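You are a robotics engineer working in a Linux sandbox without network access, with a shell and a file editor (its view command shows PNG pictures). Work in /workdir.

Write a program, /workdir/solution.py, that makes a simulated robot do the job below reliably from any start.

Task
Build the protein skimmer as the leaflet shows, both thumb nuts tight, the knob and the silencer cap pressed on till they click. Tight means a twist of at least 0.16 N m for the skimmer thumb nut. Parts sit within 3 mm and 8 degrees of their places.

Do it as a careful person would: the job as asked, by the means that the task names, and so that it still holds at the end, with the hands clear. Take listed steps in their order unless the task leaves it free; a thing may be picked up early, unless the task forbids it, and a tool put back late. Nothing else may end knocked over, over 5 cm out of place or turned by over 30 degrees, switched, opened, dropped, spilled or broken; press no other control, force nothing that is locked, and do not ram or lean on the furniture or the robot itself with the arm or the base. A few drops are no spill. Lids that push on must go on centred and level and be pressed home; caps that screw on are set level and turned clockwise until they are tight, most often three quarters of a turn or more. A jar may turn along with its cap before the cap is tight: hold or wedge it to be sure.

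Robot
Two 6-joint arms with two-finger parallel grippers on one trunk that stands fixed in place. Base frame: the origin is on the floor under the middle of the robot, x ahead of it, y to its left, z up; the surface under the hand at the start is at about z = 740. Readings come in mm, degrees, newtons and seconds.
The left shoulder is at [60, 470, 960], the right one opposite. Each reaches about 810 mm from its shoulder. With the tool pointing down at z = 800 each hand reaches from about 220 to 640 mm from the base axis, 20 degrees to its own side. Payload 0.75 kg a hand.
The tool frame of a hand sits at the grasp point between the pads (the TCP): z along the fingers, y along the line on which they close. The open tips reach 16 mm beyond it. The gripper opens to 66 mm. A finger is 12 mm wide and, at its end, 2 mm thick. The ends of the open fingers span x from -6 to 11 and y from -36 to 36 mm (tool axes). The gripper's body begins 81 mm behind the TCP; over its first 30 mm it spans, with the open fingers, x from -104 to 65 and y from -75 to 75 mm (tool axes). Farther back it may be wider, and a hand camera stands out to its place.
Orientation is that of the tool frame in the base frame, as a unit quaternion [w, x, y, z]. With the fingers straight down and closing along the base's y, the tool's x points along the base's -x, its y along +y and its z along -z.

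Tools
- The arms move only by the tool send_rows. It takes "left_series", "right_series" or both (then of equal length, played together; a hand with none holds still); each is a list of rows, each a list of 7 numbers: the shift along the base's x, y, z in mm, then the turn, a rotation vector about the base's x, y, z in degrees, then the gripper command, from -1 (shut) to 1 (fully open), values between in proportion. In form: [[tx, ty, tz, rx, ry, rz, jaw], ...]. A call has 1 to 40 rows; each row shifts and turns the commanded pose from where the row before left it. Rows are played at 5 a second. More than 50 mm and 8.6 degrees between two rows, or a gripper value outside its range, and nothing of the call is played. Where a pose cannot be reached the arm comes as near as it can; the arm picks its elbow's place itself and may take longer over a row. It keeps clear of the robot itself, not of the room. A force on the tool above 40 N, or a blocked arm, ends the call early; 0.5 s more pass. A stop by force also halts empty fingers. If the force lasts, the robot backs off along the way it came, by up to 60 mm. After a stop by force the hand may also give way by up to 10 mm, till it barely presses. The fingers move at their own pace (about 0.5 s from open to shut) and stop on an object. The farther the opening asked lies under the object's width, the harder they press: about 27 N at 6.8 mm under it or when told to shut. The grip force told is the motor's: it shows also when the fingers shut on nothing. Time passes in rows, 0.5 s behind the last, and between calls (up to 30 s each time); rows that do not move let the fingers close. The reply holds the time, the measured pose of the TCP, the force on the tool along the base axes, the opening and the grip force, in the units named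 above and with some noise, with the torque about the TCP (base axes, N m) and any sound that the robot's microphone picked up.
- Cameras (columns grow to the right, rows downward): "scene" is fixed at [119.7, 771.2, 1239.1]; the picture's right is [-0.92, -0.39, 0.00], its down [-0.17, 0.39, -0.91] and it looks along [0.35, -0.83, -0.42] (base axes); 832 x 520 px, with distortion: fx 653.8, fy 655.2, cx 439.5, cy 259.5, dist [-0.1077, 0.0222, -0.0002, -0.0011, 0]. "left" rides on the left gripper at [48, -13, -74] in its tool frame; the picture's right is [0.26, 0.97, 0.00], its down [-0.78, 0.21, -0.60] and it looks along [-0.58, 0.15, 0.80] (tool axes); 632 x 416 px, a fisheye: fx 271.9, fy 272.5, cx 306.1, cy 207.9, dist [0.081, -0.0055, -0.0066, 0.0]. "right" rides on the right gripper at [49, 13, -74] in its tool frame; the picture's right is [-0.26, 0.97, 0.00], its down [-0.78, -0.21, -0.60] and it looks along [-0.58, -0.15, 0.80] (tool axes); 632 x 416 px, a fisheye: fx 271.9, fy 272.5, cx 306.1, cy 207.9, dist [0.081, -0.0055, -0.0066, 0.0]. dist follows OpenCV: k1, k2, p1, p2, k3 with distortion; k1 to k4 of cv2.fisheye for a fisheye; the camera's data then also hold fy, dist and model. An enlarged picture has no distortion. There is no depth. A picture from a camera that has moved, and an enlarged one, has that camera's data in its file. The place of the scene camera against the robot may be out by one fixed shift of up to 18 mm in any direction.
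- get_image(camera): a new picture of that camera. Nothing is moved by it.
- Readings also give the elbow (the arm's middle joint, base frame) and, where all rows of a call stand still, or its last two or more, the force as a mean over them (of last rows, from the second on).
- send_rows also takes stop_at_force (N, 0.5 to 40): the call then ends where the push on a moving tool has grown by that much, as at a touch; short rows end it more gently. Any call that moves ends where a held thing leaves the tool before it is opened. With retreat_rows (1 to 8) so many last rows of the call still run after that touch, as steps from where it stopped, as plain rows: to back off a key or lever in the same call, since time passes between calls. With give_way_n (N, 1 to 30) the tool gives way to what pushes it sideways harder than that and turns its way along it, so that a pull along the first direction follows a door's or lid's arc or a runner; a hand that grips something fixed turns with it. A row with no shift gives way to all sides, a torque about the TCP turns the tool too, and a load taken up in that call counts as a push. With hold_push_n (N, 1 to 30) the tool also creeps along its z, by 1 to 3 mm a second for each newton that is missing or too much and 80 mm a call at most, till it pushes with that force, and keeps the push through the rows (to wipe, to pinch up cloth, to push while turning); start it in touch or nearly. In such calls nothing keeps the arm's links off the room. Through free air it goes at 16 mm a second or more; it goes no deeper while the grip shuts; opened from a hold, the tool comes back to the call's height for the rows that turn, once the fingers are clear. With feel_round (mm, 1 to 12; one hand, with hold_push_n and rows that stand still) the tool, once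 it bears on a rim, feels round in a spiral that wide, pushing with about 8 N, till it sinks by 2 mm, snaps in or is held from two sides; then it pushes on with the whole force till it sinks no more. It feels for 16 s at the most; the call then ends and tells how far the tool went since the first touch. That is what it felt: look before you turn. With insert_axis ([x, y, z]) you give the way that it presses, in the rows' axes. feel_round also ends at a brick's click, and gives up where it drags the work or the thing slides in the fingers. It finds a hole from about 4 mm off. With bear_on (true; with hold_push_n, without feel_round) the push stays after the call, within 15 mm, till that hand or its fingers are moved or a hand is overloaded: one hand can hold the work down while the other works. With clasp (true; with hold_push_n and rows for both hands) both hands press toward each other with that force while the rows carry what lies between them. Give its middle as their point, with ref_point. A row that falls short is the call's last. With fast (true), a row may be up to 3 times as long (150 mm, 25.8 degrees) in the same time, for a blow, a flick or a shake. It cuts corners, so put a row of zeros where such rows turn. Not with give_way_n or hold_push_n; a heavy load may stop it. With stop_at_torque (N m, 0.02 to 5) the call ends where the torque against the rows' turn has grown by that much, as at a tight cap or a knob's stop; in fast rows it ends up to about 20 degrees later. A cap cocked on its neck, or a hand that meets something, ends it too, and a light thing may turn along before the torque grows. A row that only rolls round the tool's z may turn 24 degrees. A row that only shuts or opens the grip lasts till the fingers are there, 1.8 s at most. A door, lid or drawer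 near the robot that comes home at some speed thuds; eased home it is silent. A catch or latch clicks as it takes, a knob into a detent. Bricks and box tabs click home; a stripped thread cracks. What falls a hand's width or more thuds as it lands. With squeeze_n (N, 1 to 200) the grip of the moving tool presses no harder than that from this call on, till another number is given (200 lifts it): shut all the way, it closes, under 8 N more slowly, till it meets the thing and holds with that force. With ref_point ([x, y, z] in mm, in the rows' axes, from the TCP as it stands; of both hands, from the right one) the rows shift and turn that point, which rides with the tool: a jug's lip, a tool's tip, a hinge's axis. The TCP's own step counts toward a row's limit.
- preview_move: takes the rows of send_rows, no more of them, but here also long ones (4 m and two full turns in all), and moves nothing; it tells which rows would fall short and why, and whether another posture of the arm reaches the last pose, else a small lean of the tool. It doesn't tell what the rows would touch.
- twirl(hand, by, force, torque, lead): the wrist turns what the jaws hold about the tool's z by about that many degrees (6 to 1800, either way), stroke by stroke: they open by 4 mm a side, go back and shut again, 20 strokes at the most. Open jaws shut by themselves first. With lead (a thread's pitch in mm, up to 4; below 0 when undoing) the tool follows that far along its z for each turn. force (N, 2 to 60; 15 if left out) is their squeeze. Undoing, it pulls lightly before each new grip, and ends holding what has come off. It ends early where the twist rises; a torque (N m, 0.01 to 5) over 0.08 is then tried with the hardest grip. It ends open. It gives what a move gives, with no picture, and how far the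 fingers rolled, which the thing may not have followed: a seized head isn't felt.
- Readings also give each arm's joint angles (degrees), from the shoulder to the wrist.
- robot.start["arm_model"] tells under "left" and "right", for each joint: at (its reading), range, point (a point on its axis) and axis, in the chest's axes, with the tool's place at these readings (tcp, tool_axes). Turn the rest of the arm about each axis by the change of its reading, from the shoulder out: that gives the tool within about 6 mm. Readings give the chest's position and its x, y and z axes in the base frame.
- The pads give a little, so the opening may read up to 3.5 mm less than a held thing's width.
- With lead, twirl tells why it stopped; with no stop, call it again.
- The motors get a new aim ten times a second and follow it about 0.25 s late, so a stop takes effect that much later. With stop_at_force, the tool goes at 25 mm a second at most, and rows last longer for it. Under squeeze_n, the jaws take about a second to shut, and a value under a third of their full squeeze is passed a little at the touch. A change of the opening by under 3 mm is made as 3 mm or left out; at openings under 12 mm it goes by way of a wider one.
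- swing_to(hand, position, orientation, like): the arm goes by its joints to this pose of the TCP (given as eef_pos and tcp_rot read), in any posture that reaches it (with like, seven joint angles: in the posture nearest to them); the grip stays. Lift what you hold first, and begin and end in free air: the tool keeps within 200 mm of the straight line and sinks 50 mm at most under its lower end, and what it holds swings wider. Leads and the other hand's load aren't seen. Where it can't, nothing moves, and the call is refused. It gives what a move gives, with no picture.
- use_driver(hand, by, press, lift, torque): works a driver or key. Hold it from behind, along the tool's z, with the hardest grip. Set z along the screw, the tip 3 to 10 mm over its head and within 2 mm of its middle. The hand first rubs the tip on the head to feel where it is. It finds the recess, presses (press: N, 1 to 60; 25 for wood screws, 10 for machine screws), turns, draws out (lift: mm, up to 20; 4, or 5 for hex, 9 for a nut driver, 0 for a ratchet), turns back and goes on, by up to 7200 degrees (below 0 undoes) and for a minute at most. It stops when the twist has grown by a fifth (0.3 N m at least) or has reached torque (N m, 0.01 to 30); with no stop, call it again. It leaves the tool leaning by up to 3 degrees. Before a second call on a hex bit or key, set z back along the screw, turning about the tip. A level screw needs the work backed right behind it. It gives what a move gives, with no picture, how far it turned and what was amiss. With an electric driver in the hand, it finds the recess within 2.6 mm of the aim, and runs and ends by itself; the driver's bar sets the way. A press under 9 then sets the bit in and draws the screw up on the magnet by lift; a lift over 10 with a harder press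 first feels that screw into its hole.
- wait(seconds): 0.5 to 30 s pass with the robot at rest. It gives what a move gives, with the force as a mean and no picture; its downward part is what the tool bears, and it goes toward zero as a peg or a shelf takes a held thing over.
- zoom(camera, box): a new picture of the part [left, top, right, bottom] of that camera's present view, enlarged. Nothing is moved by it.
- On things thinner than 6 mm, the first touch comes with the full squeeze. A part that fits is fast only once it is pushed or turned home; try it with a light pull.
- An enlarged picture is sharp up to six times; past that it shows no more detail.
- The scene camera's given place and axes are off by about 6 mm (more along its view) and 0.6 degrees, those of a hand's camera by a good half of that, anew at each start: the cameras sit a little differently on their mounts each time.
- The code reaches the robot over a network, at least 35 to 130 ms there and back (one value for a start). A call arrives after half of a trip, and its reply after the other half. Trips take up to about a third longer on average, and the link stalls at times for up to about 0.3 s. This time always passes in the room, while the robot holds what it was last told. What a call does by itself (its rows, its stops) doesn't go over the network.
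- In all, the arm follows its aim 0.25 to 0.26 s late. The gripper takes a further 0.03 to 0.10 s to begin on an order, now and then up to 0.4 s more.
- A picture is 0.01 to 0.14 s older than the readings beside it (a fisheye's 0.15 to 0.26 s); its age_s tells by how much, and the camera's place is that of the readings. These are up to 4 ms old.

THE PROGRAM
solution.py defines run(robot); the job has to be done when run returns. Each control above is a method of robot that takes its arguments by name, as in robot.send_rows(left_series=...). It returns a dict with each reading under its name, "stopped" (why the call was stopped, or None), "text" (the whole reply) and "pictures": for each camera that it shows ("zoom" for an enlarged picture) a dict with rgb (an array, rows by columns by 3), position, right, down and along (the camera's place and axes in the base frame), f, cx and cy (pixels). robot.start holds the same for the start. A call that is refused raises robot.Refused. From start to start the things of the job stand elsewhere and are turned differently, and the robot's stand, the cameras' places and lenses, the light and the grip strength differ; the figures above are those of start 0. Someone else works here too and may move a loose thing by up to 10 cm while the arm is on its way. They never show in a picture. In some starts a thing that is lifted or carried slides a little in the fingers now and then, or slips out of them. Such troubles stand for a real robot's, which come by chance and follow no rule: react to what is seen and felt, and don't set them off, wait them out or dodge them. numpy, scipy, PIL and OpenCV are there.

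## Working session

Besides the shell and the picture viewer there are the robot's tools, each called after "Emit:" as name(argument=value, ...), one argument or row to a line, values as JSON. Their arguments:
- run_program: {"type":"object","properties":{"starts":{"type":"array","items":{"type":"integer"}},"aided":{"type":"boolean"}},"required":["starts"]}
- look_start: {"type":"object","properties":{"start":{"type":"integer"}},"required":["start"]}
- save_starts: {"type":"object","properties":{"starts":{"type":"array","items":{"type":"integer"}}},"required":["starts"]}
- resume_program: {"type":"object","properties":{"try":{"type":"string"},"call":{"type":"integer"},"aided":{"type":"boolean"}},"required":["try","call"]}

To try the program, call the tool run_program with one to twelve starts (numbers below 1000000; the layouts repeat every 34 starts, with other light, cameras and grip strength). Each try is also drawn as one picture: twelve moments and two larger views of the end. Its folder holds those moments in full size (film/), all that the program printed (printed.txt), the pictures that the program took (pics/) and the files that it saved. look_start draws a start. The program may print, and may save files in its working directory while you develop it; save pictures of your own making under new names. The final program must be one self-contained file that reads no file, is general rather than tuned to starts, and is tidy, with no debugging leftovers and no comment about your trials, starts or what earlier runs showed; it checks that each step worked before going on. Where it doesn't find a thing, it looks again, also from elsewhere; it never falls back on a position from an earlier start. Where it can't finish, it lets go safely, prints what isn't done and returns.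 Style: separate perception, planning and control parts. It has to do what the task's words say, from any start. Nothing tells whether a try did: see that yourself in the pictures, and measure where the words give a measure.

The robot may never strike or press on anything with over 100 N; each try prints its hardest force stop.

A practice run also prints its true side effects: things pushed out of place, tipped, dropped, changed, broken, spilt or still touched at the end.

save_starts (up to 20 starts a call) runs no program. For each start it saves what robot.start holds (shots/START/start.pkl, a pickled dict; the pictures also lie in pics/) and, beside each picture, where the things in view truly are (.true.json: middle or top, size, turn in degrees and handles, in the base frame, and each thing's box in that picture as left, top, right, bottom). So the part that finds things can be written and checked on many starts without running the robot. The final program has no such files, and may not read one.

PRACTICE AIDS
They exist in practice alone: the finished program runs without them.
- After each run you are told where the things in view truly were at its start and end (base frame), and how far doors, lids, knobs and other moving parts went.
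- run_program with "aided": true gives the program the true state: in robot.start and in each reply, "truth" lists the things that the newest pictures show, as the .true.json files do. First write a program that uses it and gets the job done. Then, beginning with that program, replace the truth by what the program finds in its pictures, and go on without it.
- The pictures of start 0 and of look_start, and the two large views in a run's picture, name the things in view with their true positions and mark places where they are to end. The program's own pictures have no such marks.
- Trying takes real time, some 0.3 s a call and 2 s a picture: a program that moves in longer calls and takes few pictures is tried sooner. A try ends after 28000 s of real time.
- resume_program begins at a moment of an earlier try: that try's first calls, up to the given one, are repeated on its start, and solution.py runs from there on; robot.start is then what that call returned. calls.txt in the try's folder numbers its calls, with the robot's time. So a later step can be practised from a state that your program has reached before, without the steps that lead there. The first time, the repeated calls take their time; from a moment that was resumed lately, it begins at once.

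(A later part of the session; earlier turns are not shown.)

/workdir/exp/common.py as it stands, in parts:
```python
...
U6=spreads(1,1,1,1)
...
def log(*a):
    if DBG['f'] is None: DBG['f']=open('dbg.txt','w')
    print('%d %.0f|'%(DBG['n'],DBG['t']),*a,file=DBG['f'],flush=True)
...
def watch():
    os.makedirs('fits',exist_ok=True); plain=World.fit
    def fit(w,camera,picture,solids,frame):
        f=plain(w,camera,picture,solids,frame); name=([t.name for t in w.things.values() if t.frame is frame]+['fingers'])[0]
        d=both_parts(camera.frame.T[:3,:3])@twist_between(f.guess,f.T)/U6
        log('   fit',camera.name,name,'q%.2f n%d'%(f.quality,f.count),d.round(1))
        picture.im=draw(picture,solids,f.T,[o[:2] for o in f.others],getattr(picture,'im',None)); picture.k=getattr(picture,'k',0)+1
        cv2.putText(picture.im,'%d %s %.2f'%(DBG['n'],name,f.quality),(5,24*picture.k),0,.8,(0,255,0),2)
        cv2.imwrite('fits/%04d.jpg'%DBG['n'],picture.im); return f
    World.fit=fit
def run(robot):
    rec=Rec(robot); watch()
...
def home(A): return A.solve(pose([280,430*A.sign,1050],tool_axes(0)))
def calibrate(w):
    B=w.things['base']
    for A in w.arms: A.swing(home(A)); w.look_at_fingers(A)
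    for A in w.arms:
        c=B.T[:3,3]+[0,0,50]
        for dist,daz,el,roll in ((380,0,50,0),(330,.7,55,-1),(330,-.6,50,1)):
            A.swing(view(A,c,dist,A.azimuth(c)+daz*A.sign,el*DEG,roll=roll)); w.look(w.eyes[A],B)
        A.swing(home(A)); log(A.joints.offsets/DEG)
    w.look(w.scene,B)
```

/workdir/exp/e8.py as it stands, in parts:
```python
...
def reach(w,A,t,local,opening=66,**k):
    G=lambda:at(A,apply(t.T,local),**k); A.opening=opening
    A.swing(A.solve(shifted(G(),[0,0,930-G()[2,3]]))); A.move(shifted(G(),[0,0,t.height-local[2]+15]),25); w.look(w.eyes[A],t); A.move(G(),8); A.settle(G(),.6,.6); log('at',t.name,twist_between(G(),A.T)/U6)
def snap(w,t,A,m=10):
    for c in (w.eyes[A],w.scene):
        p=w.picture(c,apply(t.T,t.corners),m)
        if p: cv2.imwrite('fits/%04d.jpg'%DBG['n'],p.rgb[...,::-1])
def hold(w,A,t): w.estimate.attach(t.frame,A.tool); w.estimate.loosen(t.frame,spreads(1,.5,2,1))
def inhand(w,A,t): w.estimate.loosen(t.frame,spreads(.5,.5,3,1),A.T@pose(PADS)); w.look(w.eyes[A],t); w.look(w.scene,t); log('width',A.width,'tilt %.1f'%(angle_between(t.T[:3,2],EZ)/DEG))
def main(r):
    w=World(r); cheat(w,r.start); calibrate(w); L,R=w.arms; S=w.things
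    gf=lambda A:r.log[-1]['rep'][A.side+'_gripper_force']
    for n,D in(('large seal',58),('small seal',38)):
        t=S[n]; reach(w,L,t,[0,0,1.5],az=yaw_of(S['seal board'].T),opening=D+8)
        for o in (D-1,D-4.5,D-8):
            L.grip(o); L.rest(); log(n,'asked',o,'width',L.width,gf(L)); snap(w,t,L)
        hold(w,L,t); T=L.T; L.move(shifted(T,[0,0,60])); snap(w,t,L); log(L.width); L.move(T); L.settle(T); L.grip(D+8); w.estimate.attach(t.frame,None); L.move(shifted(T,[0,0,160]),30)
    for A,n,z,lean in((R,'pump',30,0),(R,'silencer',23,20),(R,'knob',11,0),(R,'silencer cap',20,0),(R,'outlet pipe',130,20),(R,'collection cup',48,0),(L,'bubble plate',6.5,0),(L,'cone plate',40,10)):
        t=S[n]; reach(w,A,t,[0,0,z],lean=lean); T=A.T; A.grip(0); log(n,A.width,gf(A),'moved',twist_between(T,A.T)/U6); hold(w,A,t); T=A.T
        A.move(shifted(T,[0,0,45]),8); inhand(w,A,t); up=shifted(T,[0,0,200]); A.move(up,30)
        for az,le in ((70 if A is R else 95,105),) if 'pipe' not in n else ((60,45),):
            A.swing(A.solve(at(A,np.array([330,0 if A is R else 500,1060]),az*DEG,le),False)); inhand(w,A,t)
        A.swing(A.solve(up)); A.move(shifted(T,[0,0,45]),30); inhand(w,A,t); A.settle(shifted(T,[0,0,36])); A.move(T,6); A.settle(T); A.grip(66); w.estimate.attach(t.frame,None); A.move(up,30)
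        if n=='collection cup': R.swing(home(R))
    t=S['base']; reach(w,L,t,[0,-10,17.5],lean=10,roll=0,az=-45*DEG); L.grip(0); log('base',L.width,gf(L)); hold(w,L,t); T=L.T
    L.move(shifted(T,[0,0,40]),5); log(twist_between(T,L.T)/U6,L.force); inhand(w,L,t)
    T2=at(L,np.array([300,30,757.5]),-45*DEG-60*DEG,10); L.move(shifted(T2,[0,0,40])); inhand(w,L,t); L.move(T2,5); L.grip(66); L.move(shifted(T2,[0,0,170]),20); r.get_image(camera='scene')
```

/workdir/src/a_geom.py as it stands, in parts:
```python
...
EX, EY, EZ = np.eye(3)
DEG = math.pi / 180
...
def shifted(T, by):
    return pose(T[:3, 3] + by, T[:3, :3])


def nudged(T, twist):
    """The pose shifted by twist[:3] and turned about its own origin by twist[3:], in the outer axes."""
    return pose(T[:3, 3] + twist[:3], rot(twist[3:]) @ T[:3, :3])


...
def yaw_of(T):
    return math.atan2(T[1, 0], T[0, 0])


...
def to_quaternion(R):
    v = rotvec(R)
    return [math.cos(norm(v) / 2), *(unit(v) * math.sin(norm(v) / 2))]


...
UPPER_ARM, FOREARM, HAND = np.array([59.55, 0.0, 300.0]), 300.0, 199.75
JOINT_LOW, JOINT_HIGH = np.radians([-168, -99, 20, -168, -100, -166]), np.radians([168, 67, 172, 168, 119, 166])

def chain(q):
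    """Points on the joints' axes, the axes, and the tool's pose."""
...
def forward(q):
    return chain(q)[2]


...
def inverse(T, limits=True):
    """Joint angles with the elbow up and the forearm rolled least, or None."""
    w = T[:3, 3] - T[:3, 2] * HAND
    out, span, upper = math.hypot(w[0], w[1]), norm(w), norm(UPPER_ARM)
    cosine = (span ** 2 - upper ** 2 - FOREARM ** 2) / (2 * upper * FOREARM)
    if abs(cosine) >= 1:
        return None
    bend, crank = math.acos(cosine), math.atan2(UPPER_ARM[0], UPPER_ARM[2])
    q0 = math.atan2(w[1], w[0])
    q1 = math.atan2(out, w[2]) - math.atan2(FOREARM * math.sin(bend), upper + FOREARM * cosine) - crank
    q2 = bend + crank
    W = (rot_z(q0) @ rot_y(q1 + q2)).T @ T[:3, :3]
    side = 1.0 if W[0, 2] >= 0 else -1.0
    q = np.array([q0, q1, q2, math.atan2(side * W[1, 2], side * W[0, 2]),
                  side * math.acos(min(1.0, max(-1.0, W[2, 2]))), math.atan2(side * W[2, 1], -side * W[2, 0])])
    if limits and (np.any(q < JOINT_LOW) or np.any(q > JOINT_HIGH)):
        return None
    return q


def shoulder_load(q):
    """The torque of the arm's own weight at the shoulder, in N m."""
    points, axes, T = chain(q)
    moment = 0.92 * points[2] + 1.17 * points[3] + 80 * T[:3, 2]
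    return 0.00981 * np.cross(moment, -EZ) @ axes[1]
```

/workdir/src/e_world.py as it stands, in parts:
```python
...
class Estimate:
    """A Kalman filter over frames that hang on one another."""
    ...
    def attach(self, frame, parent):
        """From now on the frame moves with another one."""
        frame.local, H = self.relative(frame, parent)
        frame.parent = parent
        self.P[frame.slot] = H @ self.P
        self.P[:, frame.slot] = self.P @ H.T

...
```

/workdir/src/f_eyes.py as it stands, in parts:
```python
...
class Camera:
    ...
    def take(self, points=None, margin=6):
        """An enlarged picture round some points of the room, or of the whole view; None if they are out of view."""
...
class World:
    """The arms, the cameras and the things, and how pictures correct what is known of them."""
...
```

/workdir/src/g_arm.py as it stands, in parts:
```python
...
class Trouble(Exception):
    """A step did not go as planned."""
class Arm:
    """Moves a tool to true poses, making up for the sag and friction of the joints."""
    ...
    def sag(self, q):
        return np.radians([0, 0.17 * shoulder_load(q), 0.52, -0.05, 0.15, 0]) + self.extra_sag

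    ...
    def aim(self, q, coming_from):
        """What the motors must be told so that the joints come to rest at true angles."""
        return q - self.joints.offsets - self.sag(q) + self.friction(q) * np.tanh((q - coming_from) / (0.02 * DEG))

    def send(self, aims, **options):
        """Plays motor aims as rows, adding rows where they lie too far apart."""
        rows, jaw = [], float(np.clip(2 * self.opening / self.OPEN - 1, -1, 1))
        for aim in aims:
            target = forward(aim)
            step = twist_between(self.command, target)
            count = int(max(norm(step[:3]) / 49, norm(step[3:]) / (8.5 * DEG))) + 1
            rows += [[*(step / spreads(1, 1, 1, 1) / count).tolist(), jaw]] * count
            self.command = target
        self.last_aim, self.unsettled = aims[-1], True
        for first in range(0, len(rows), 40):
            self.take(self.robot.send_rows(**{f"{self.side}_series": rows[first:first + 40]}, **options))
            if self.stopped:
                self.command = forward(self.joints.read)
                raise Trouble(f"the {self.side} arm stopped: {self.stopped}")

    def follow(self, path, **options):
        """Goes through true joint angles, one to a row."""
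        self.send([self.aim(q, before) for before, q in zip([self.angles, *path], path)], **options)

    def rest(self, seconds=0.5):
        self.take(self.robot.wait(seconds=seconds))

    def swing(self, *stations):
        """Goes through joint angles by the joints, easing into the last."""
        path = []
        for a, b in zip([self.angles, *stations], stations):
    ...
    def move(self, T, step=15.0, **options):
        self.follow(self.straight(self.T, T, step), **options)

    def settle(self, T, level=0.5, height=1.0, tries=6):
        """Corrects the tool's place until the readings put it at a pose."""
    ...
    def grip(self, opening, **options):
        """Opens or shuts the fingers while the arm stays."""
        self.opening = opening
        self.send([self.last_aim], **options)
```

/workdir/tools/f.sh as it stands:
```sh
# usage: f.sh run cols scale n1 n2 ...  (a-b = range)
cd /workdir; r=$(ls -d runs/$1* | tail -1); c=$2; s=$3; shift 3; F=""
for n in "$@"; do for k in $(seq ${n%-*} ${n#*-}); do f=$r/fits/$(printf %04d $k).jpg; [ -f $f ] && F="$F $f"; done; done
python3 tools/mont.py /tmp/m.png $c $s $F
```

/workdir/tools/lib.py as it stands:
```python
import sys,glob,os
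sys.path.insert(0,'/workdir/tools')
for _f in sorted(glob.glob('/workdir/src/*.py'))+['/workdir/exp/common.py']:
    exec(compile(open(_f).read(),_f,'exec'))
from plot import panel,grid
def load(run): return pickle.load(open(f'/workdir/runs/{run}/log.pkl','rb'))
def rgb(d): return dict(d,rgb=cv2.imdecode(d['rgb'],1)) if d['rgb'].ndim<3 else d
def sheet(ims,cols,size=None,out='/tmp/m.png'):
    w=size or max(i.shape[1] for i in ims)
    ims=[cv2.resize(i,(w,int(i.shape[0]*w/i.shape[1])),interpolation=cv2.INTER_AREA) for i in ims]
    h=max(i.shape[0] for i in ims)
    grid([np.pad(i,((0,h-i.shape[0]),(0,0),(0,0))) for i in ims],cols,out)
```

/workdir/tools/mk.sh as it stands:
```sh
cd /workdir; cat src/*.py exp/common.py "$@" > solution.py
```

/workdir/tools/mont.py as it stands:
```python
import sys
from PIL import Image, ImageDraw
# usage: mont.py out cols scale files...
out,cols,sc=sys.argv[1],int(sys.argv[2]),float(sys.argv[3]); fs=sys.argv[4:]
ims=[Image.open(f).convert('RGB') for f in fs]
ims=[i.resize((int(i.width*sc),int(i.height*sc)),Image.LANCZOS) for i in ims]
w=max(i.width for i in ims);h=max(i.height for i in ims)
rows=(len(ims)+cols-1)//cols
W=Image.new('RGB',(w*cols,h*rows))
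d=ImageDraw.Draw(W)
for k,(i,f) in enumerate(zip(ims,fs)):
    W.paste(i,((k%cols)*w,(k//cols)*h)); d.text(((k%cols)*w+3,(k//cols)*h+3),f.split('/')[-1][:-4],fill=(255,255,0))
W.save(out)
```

```bash
cd /workdir; sh tools/f.sh 011 5 0.42 43 44 53 54 57 82 83 92 93 97 110 121 122 126 132; cat > /tmp/a.py <<'E'
import sys; sys.path.insert(0,'/workdir/tools')
from lib import *
L=load('011_start3')
for e in L[33:40]+L[123:131]:
    if e['call']=='send_rows':
        s=list(e['kw'])[0][:-7]; r=e['rep']; print(e['n'],r['time'],len(e['kw'][s+'_series']),r[s+'_eef_pos'],r[s+'_force'],r[s+'_joint angles'],r['text'].split('time:')[0][:300].strip())
E
python3 /tmp/a.py
```

```text
33 53.0 4 [277.9, 271.3, 785.3] [1.7, 0.7, 2.9] [40.6, 13.1, 0.0, 134.7, 5.2, 29.8, -44.7] 
34 53.8 1 [277.8, 271.5, 785.0] [0.8, 0.2, 2.9] [40.6, 13.2, 0.0, 134.7, 5.1, 29.7, -44.7] 
35 54.5 1 [277.4, 271.7, 783.7] [1.9, 0.1, 2.7] [40.6, 13.4, 0.0, 134.9, 5.1, 29.3, -44.7] 
36 55.3 1 [276.6, 272.3, 782.3] [2.2, 0.7, 2.7] [40.7, 13.5, 0.0, 135.1, 5.1, 28.9, -44.6] 
37 56.1 1 [274.6, 271.9, 781.5] [2.1, 0.3, 3.4] [41.3, 13.6, 0.0, 135.3, 4.3, 28.8, -43.7] 
38 56.9 1 [276.1, 270.6, 780.7] [-3.4, 3.5, 3.5] [41.3, 13.9, 0.0, 134.9, 4.2, 28.8, -43.6] 
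39 57.7 1 [274.8, 271.7, 779.5] [1.6, 0.7, 3.4] [41.3, 14.0, 0.0, 135.3, 4.3, 28.4, -43.5] 
123 132.8 6 [332.6, -116.1, 986.2] [-1.2, -0.8, -5.3] [51.8, 16.7, 0.0, 81.8, 1.3, 79.5, 2.7] 
124 137.4 19 [325.3, -11.2, 1060.4] [4.0, 5.6, -2.5] [54.3, 16.8, 0.0, 121.7, -16.5, -66.0, 14.1] 
128 141.2 19 [405.3, -9.8, 980.2] [-1.1, -3.7, -3.3] [53.0, 16.6, 0.0, 103.8, -22.1, -1.0, 22.6] 
129 142.1 15 [405.6, -9.0, 981.2] [-1.8, -5.7, -2.5] [53.0, 16.6, 0.0, 103.7, -24.9, -1.0, 25.2] 
```

View /tmp/m.png

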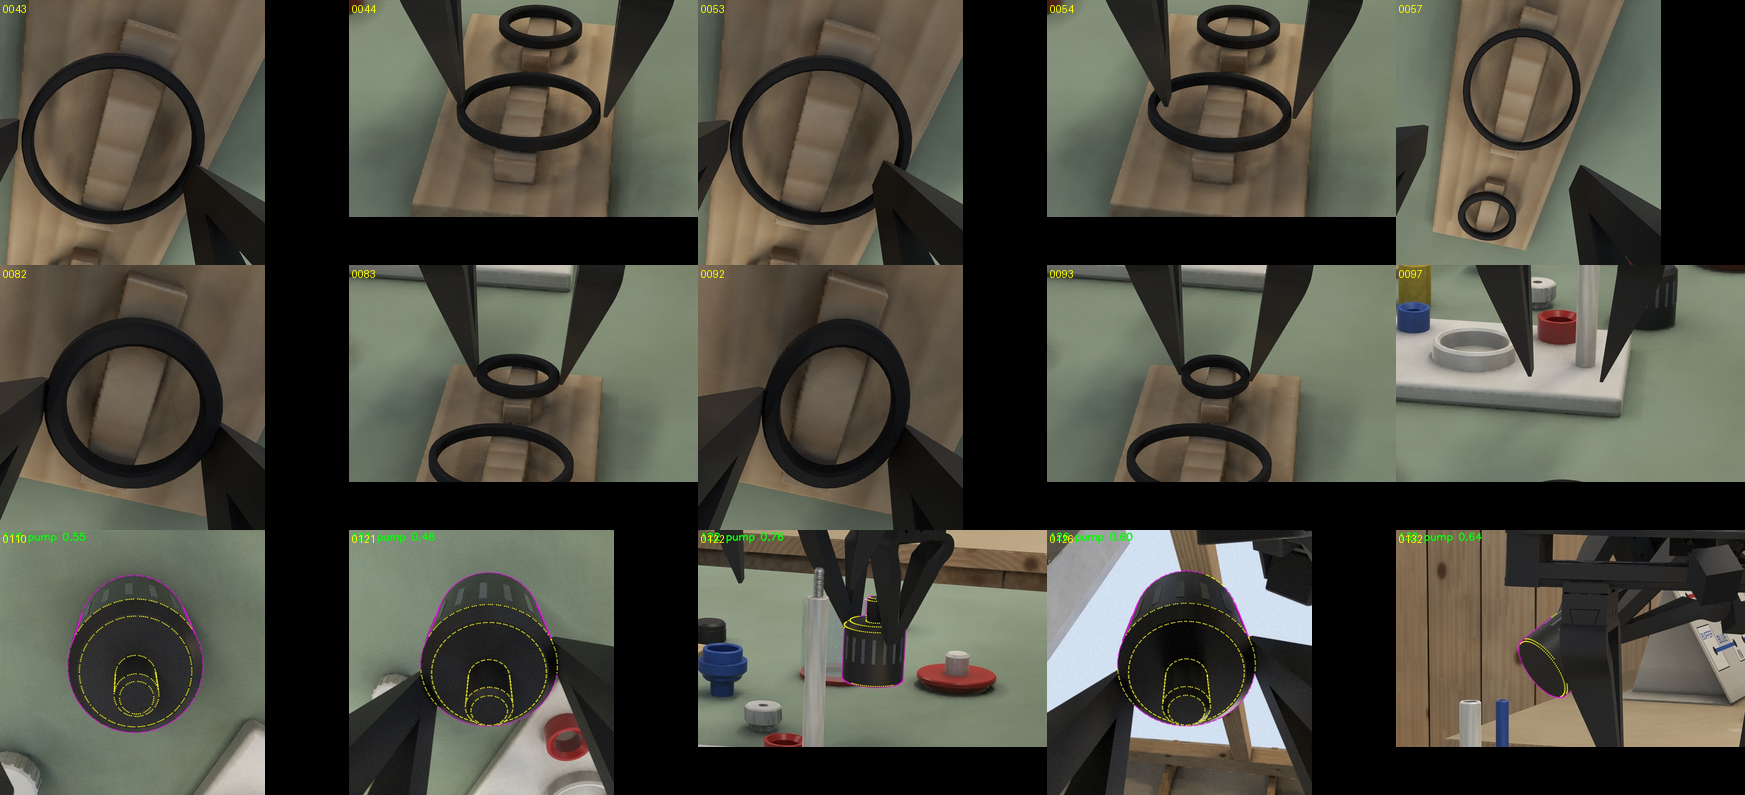

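```bash
cd /workdir; cat > /tmp/a.py <<'E'
import sys; sys.path.insert(0,'/workdir/tools')
from lib import *
L=load('011_start3')
import re
st=L[0]['rep']; r=type('R',(),dict(start=st)); E=Estimate(); A={s:Arm(r,s,E) for s in('left','right')}
for e in L[1:136]:
    if e['call']=='send_rows':
        s=list(e['kw'])[0][:-7]; a=A[s]; a.take(e['rep'])
        for row in e['kw'][s+'_series']: a.command=nudged(a.command,np.array(row[:6])*U6)
        extra=[l for l in e['rep']['text'].split('\n') if not re.match(r'(left|right)_|time|chest',l)]
        qc=inverse(a.command,False)
        if e['n']<42 or e['n'] in(55,59,68,69,72,78,107,108,111,112,117,119,123,124,128,129): print(e['n'],s[0],(a.joints.read/DEG).round(),'q-cmd',(a.joints.read-qc)/DEG,'g%.1f'%shoulder_load(qc),' '.join(extra)[:400])
E
python3 /tmp/a.py
```

```text
1 l [ -9. -27. 116.  -1.  90. -10.] q-cmd [ 0.74  0.2  -1.62 -1.16  1.24  0.76] g1.7 left joints allow a turn about the tool's z of: [180.0, -160.0]
4 r [ 11. -27. 116.   0.  89.  11.] q-cmd [ 0.39  0.3  -1.01  0.29  0.33  0.41] g1.7 right joints allow a turn about the tool's z of: [160.0, -180.0]
7 l [-51.  -7. 105.  -3.  56.   3.] q-cmd [ 0.87 -0.39 -0.11 -1.66  1.28  1.11] g4.3 left joints allow a turn about the tool's z of: [170.0, -180.0]
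10 l [-69.  14.  81.  16.  69. -59.] q-cmd [ 0.29 -0.55  0.49 -0.31  0.12  0.55] g6.4 left joints allow a turn about the tool's z of: [230.0, -110.0]
13 l [-35.  12.  89. -25.  62.  69.] q-cmd [ 0.29  1.52 -1.87 -0.9   2.86  0.14] g6.0 left joints allow a turn about the tool's z of: [100.0, -240.0]
16 l [ -9. -28. 117.  -3.  88.  -6.] q-cmd [ 0.41 -0.06 -1.31 -1.25  1.02  0.92] g1.7 left joints allow a turn about the tool's z of: [180.0, -160.0]
17 r [ 52.  -6. 104.   2.  55.  -3.] q-cmd [-0.87  0.1   0.33  1.12  0.25 -0.86] g4.4 right joints allow a turn about the tool's z of: [170.0, -170.0]
20 r [ 82.  28.  71. -40.  80. -28.] q-cmd [-0.69 -0.19  0.31  1.4  -0.06 -1.1 ] g7.4 right joints allow a turn about the tool's z of: [200.0, -140.0]
23 r [22. 19. 92. 49. 69. 17.] q-cmd [ 0.35  0.78  0.18 -0.34 -0.66  0.27] g6.4 right joints allow a turn about the tool's z of: [150.0, -190.0]
26 r [  9. -27. 116.   2.  88.  12.] q-cmd [-0.02  0.57 -1.23  0.54  0.28  0.01] g1.7 right joints allow a turn about the tool's z of: [160.0, -180.0]
29 l [-40.  -9. 123.  -4.  63.  42.] q-cmd [ 1.2  -0.14 -1.59 -1.7   2.81  1.29] g3.4 left joints allow a turn about the tool's z of: [130.0, -210.0]
30 l [-41.  10. 134.  -4.  33.  44.] q-cmd [ 1.12 -1.57 -0.77 -2.4   3.04  3.03] g4.4 left joints allow a turn about the tool's z of: [130.0, -220.0]
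33 l [-41.  13. 135.  -5.  30.  45.] q-cmd [ 1.26 -1.83 -0.51 -3.12  3.15  3.93] g4.5 left joints allow a turn about the tool's z of: [130.0, -220.0]
34 l [-41.  13. 135.  -5.  30.  45.] q-cmd [ 1.25 -1.78 -0.48 -3.04  3.07  3.9 ] g4.5 left joints allow a turn about the tool's z of: [130.0, -220.0]
35 l [-41.  13. 135.  -5.  29.  45.] q-cmd [ 1.4  -1.77 -0.5  -3.24  2.86  4.07] g4.5 left joints allow a turn about the tool's z of: [130.0, -220.0]
36 l [-41.  14. 135.  -5.  29.  45.] q-cmd [ 1.52 -1.81 -0.37 -3.39  2.61  4.17] g4.5 left joints allow a turn about the tool's z of: [130.0, -220.0]
37 l [-41.  14. 135.  -4.  29.  44.] q-cmd [ 1.1  -1.92 -0.26 -2.73  2.69  3.45] g4.5 left joints allow a turn about the tool's z of: [130.0, -220.0]
38 l [-41.  14. 135.  -4.  29.  44.] q-cmd [ 1.19 -1.74  0.33 -2.85  2.84  3.53] g4.6 left joints allow a turn about the tool's z of: [130.0, -220.0]
39 l [-41.  14. 135.  -4.  28.  43.] q-cmd [ 1.3  -1.86 -0.38 -3.1   2.64  3.58] g4.5 left joints allow a turn about the tool's z of: [130.0, -220.0]
40 l [-41.  14. 135.  -4.  29.  43.] q-cmd [ 1.24 -1.75 -0.34 -3.11  2.81  3.56] g4.5 left joints allow a turn about the tool's z of: [130.0, -220.0]
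55 l [-41.   3. 133.  -4.  43.  44.] q-cmd [ 0.96 -0.58 -0.01 -2.    2.65  2.28] g4.0 left joints allow a turn about the tool's z of: [130.0, -220.0]
59 l [-41.  13. 135.  -6.  30.  45.] q-cmd [ 1.07 -2.   -0.45 -2.82  3.01  3.23] g4.5 left joints allow a turn about the tool's z of: [130.0, -220.0]
68 l [-49.   4. 111.  -2.  63.  33.] q-cmd [ 1.21 -0.63 -0.19 -1.83  2.07  2.19] g4.9 left joints allow a turn about the tool's z of: [140.0, -200.0]
69 l [-50.  20. 120.  -2.  37.  33.] q-cmd [ 0.97 -1.33 -0.46 -1.97  2.45  2.07] g5.5 left joints allow a turn about the tool's z of: [140.0, -210.0]
72 l [-50.  23. 121.  -3.  34.  34.] q-cmd [ 0.7  -1.44 -0.14 -2.49  2.2   2.99] g5.7 left joints allow a turn about the tool's z of: [140.0, -210.0]
78 l [-50.  23. 120.  -2.  34.  33.] q-cmd [ 0.61 -0.35  0.48 -2.69  1.99  3.19] g5.7 left joints allow a turn about the tool's z of: [140.0, -210.0]
107 r [51. 18. 90.  2. 69.  2.] q-cmd [-0.64 -0.07  0.74  0.57 -0.25 -0.15] g6.4 right joints allow a turn about the tool's z of: [170.0, -170.0]
108 r [51. 27. 98.  2. 52.  1.] q-cmd [-0.59 -0.52  0.31  0.75 -0.17 -0.95] g6.7 right joints allow a turn about the tool's z of: [170.0, -170.0]
111 r [ 51.  31. 100.   2.  46.   1.] q-cmd [-0.64 -0.63  0.57  1.11 -0.28 -1.13] g6.9 right joints allow a turn about the tool's z of: [170.0, -170.0]
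112 r [51. 31. 99.  2. 47.  2.] q-cmd [-0.62 -0.53  1.36  0.73 -0.47 -0.74] g7.0 right joints allow a turn about the tool's z of: [170.0, -170.0]
117 r [52. 32. 99.  2. 47.  2.] q-cmd [-0.57 -0.61  1.26  0.83 -0.47 -1.22] g7.0 right joints allow a turn about the tool's z of: [170.0, -170.0]
119 r [52. 27. 97.  1. 54.  2.] q-cmd [-0.31  0.96  1.25  0.49 -0.56 -0.65] g6.8 right joints allow a turn about the tool's z of: [170.0, -170.0]
123 r [52. 17. 82.  1. 80.  3.] q-cmd [-0.35  1.42  0.45  0.48 -0.27 -0.32] g6.3 right joints allow a turn about the tool's z of: [170.0, -170.0]
124 r [ 54.  17. 122. -16. -66.  14.] q-cmd [-0.5   1.37 -0.7  -0.81  0.22  0.28] g5.9 right joints allow a turn about the tool's z of: [160.0, -190.0]
128 r [ 53.  17. 104. -22.  -1.  23.] q-cmd [  0.97   0.75  22.39 -23.05 -80.77  19.67] g6.3 right hand out of reach, approached as far as the arm can: row 8 (row 8: the arm can't take that pose from this posture; short by 4.0 mm and 2.0 degrees) right joints allow a turn about the tool's z of: [190.0, -280.0]
129 r [ 53.  17. 104. -25.  -1.  25.] q-cmd [  1.13 -11.01   7.69 -25.84 -55.22  21.95] g6.8 right hand out of reach, approached as far as the arm can: row 1 (row 1: the arm can't take that pose from this posture; short by 16.0 mm and 7.0 degrees) right joints allow a turn about the tool's z of: [180.0, -240.0]
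```

```bash
cd /workdir
python3 - <<'E'
s=open('src/a_geom.py').read()
s=s.replace('''    side = 1.0 if W[0, 2] >= 0 else -1.0
    q = np.array([q0, q1, q2, math.atan2(side * W[1, 2], side * W[0, 2]),
                  side * math.acos(min(1.0, max(-1.0, W[2, 2]))), math.atan2(side * W[2, 1], -side * W[2, 0])])
''','''    q = np.array([q0, q1, q2, math.atan2(W[1, 2], W[0, 2]), math.acos(min(1.0, max(-1.0, W[2, 2]))),
                  math.atan2(W[2, 1], -W[2, 0])])
''').replace("with the elbow up and the forearm rolled least, or None","with the elbow up and the wrist bent downward, or None").replace("[-168, -99, 20, -168, -100, -166]), np.radians([168, 67, 172, 168, 119, 166])","[-168, -99, 26, -135, 14, -164]), np.radians([168, 66, 170, 135, 118, 164])")
s=s[:s.index('def shoulder_load')]+'''def weight_torques(q):
    """The torques of the arm's own weight at its joints, in N m."""
    points, axes, T = chain(q)
    hand = 0.8 * 100 * T[:3, 2]
    forearm = hand + 1.17 * (points[3] - points[2])
    arm = forearm + 2.09 * points[2]
    return 0.00981 * (np.cross([arm, arm, forearm, hand, hand, hand], -EZ) * axes).sum(1)
'''
open('src/a_geom.py','w').write(s)
s=open('src/g_arm.py').read()
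s=s.replace("np.radians([0, 0.17 * shoulder_load(q), 0.52, -0.05, 0.15, 0]) + self.extra_sag","np.radians([0, 0.17, 0.16, 1.0, 0.5, 0]) * weight_torques(q) + self.extra_sag").replace("shoulder_load(q)","weight_torques(q)[1]")
s=s.replace("""                raise Trouble(f"the {self.side} arm stopped: {self.stopped}")
""","""                raise Trouble(f"the {self.side} arm stopped: {self.stopped}")
            if "out of reach" in self.text:
                self.anchor()
                raise Trouble(f"the {self.side} arm fell short")

    def anchor(self):
        \"\"\"Tells the arm outright to stay where it is, so that the pose that rows count from is known.\"\"\"
        self.last_aim, self.unsettled = self.aim(self.angles, self.angles), True
        self.command = forward(self.last_aim)
        self.take(self.robot.swing_to(hand=self.side, position=(self.command[:3, 3] + self.origin).tolist(),
                                      orientation=[float(v) for v in to_quaternion(self.command[:3, :3])]))
""")
open('src/g_arm.py','w').write(s)
s=open('exp/common.py').read()
s=s.replace("for A in w.arms: A.swing(home(A)); w.look_at","for A in w.arms: A.anchor(); A.swing(home(A)); w.look_at")
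s=s.replace("    World.fit=fit\n","""    World.fit=fit; follow=Arm.follow
    def fol(a,path,**k):
        before=[a.angles,*path][-2]; follow(a,path,**k); a.robot.log[-1].update(side=a.side,want=path[-1]-a.joints.offsets,d=path[-1]-before,aim=a.last_aim,got=a.joints.read,rows=len(path))
    Arm.follow=fol
""")
open('exp/common.py','w').write(s)
s=open('exp/e8.py').read()
a=s.index("    for n,D in"); b=s.index("    for A,n,z,lean in")
s=s[:a]+'''    for n,D in(('large seal',27.6),('small seal',16.8)):
        t=S[n]; reach(w,L,t,[0,D,4.3],az=yaw_of(S['seal board'].T),opening=14)
        L.grip(0); L.rest(); log(n,'width',L.width,gf(L)); snap(w,t,L)
        hold(w,L,t); T=L.T; L.move(shifted(T,[0,0,60])); inhand(w,L,t); L.move(shifted(T,[0,0,8])); L.move(T,4); L.settle(T); L.grip(14); w.estimate.attach(t.frame,None); L.move(shifted(T,[0,0,160]),30)
'''+s[b:]
s=s.replace("((70 if A is R else 95,105),) if 'pipe' not in n else ((60,45),)","((105 if A is R else 115,75+lean),) if 'pipe' not in n else ((90,20),)").replace("[330,0 if A is R else 500,1060]","[420,-150 if A is R else 250,1040]")
s=s.replace("def inhand(w,A,t): w.estimate","def inhand(w,A,t): w.estimate").replace("def snap(w,t,A,m=10)","def snap(w,t,A,m=6)")
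open('exp/e8.py','w').write(s)
E
sh tools/mk.sh exp/e8.py; python3 -c "import solution"
```

```text
(no output)
```

Emit:
run_program(
  starts=[3],
  aided=true,
)

```text
start 3: the program crashed; ended at 357 s after 298 calls; force stops 0; side effects: sk bubbles is still touched; picture: runs/012_start3/film.png
truly, at the start (base frame, mm): skimmer base middle [405.0, 3.0, 812.0], turned -170.0 degrees; large seal middle [278.0, 281.0, 759.0], turned -80.0 degrees; skimmer pump middle [330.0, -129.0, 768.0], turned -18.0 degrees; bubble plate middle [416.0, 174.0, 746.0], turned 84.0 degrees; body tube middle [558.0, 72.0, 795.0], turned 22.0 degrees; cone plate middle [585.0, 306.0, 765.0], turned 169.0 degrees; outlet pipe middle [556.0, -178.0, 823.0], turned -96.0 degrees; air pipe middle [550.0, -228.0, 820.0], turned -96.0 degrees; air silencer middle [461.0, -208.0, 758.0], turned 146.0 degrees; silencer foam middle [487.0, -105.0, 756.0], turned 20.0 degrees; neck tube middle [632.0, -297.0, 772.0], turned -82.0 degrees; small seal middle [292.0, 203.0, 759.0], turned -80.0 degrees; collection cup middle [392.0, -288.0, 770.0], turned -70.0 degrees; cup lid middle [301.0, -297.0, 753.0], turned -97.0 degrees; skimmer thumb nut middle [474.0, 114.0, 748.0], turned 1.0 degrees; skimmer thumb nut middle [408.0, -137.0, 748.0], turned -145.0 degrees
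truly, at the end (base frame, mm): skimmer base middle [405.0, 3.0, 812.0], turned -170.0 degrees; large seal middle [279.0, 279.0, 759.0], turned -78.0 degrees; skimmer pump middle [331.0, -128.0, 768.0], turned -18.0 degrees; bubble plate middle [416.0, 174.0, 946.0], turned 84.0 degrees; body tube middle [558.0, 72.0, 795.0], turned 22.0 degrees; cone plate middle [585.0, 306.0, 765.0], turned 169.0 degrees; outlet pipe middle [555.0, -179.0, 823.0], turned -95.0 degrees; air pipe middle [550.0, -228.0, 820.0], turned -96.0 degrees; air silencer middle [460.0, -206.0, 758.0], turned 146.0 degrees; silencer foam middle [487.0, -105.0, 756.0], turned 20.0 degrees; neck tube middle [632.0, -297.0, 772.0], turned -82.0 degrees; small seal middle [295.0, 199.0, 759.0], turned -75.0 degrees; collection cup middle [392.0, -289.0, 770.0], turned -71.0 degrees; cup lid middle [301.0, -297.0, 753.0], turned -97.0 degrees; skimmer thumb nut middle [474.0, 114.0, 748.0], turned 1.0 degrees; skimmer thumb nut middle [408.0, -137.0, 748.0], turned -145.0 degrees
Traceback (most recent call last):
  File "solution.py", line 1118, in run
    try: main(rec)
         ~~~~^^^^^
  File "solution.py", line 1172, in main
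    A.swing(A.solve(at(A,np.array([420,-150 if A is R else 250,1040]),az*DEG,le),False)); inhand(w,A,t)
    ~~~~~~~^^^^^^^^^^^^^^^^^^^^^^^^^^^^^^^^^^^^^^^^^^^^^^^^^^^^^^^^^^^^^^^^^^^^^^^^^^^^^
  File "solution.py", line 1040, in swing
    for count in range(int(np.abs(b - a).max() / (9 * DEG)) + 1, 80):
                                  ~~^~~
TypeError: unsupported operand type(s) for -: 'NoneType' and 'float'
```

```bash
cd /workdir; tail -n +12 runs/012_start3/dbg.txt | cut -c1-100 | grep -v "fit scene" | sed 's/  */ /g' | head -85
```

```text
34 53| fit left large seal q0.92 n450 [-0.4 -0.6 -0.8 -0. -0. -0. ]
41 59| at large seal [-0.58 0.54 0.1 0.21 0.2 -0.07]
43 61| large seal width 2.9 24.1
49 65| fit left large seal q0.92 n386 [ 0.7 -1.5 0.2 -0. 0.3 0.5]
50 65| width 2.9 tilt 0.1
62 78| fit left small seal q0.83 n450 [-0. -0.4 0.2 -0. -0. -0. ]
65 81| at small seal [ 0.37 -0.38 0.37 -0.07 -0.12 -0.01]
67 83| small seal width 4.3 24.1
73 87| fit left small seal q0.92 n434 [ 1.4 -1.5 0.1 0. 1.5 0.3]
74 87| width 4.3 tilt 1.1
84 100| fit right pump q0.54 n450 [-0.1 0.1 0.1 -0. 0. -0. ]
89 105| at pump [ 0.48 -0.09 -0.02 0.02 -0.02 -0.04]
90 107| pump 39.0 24.2 moved [ 0.33 0.65 0.22 0.11 -0.07 -0. ]
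93 110| fit right pump q0.52 n450 [ 0.3 -0.2 0.3 0.2 -0.2 -0. ]
94 110| width 39.0 tilt 0.3
98 117| fit right pump q0.48 n450 [-0.1 -0.2 -0. 0.1 0.1 0.2]
99 117| width 39.0 tilt 75.2
103 125| fit right pump q0.47 n450 [ 0. -0.1 -0.2 -0.1 0. 0. ]
104 125| width 39.0 tilt 0.1
119 142| fit right silencer q0.88 n450 [-0.5 -1.3 -0.1 0. -0. -0. ]
122 145| at silencer [ 0.19 0.26 0.48 -0.01 -0.04 0. ]
123 147| silencer 35.5 24.0 moved [-0.76 0.98 0.15 0.21 0.14 0.39]
126 150| fit right silencer q0.76 n450 [-1.5 0.7 0.1 0.2 -0.5 0.2]
127 150| width 35.5 tilt 0.8
131 158| fit right silencer q0.66 n450 [-0. 0. -0. 0.1 0. 0.1]
132 158| width 35.5 tilt 75.8
136 167| fit right silencer q0.77 n450 [-0.1 -0. 0.1 0. 0.1 0. ]
137 167| width 35.5 tilt 0.3
156 187| fit right knob q0.69 n450 [-0.7 3.6 1.5 -0.1 -0.1 -0.1]
163 194| at knob [ 0.02 -0.52 0.5 -0.02 -0.15 0. ]
164 195| knob 26.8 24.1 moved [ 1.04 0.29 -0.51 0.06 -0.18 0.05]
167 198| fit right knob q0.67 n450 [ 0.9 -0.3 -0.1 -0.3 -1.5 0. ]
168 198| width 26.8 tilt 1.2
172 206| fit right knob q0.62 n450 [-0.1 -0.5 -0.4 -0.7 0. 0.7]
173 206| width 26.8 tilt 75.3
177 214| fit right knob q0.66 n450 [ 0.4 -0.1 -0.3 -0.4 -1.1 -0. ]
178 214| width 26.8 tilt 1.0
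189 227| fit right silencer cap q0.61 n450 [ 0.6 3.6 -1.5 0.1 0.1 0. ]
192 230| at silencer cap [ 0.06 0.1 -0.02 0.16 0.05 -0.01]
193 231| silencer cap 36.1 23.9 moved [ 1.17 0.29 0.99 -0.22 -0.12 -0.05]
196 234| fit right silencer cap q0.47 n450 [ 0.4 0.5 -0.5 -0.1 -0.4 0. ]
197 234| width 36.1 tilt 0.4
201 242| fit right silencer cap q0.39 n450 [-0.3 0.2 0.5 0.8 0.4 0.5]
202 242| width 36.1 tilt 76.2
206 250| fit right silencer cap q0.51 n450 [-0.6 -0.2 0.3 -0.5 0.7 0.1]
207 250| width 36.1 tilt 0.3
223 268| fit right outlet pipe q0.64 n450 [-1.1 -1.8 0.3 -0. 0. -0. ]
229 273| at outlet pipe [-0.28 0.31 -0.07 0.09 0.03 0.06]
230 275| outlet pipe 14.8 24.2 moved [ 0.01 -0.95 -0.79 -0.11 0.04 0.06]
233 277| fit right outlet pipe q0.49 n450 [-0.5 -0.8 -0.1 -0.1 -0.1 -0.1]
234 277| width 14.8 tilt 0.3
238 284| fit right outlet pipe q0.69 n450 [ 0.1 -0. -0.2 -0.1 -0. -0. ]
239 284| width 14.8 tilt 0.3
243 290| fit right outlet pipe q0.49 n450 [-0.1 -0.1 0.1 -0. -0.1 -0. ]
244 290| width 14.7 tilt 0.2
254 304| fit right collection cup q0.66 n450 [-0.5 -1. 0. -0. 0. -0. ]
261 310| at collection cup [ 0.44 -0.79 -0.27 -0.31 -0.07 0.27]
262 312| collection cup 56.4 24.0 moved [-0.03 -0.22 -0.09 -0.04 -0.03 -0.25]
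265 315| fit right collection cup q0.61 n450 [-0.1 -1.4 0.1 -0. 0. 0. ]
266 315| width 56.4 tilt 0.1
270 323| fit right collection cup q0.60 n450 [-0.1 0.3 -0. 0. 0. 0.1]
271 323| width 56.4 tilt 74.9
275 330| fit right collection cup q0.61 n450 [-0.1 -0. 0. -0. 0.1 0. ]
276 330| width 56.4 tilt 0.2
286 344| fit left bubble plate q0.82 n450 [ 0.3 0.3 0. -0. -0.1 0. ]
292 350| at bubble plate [-0.01 -0.34 0.43 -0.1 -0.05 -0.23]
293 352| bubble plate 45.8 23.9 moved [ 0.29 -0.27 -0.37 0.2 0.25 -0.04]
296 354| fit left bubble plate q0.86 n450 [-0.6 0.2 -0. 0. -0. 0. ]
297 354| width 45.8 tilt 0.2
298 357| Traceback (most recent call last):
 File "solution.py", line 1118, in run
 try: main(rec)
 ~~~~^^^^^
 File "solution.py", line 1172, in main
 A.swing(A.solve(at(A,np.array([420,-150 if A is R else 250,1040]),az*DEG,le),False)); inhand(w,A
 ~~~~~~~^^^^^^^^^^^^^^^^^^^^^^^^^^^^^^^^^^^^^^^^^^^^^^^^^^^^^^^^^^^^^^^^^^^^^^^^^^^^^
 File "solution.py", line 1040, in swing
 for count in range(int(np.abs(b - a).max() / (9 * DEG)) + 1, 80):
 ~~^~~
TypeError: unsupported operand type(s) for -: 'NoneType' and 'float'
```

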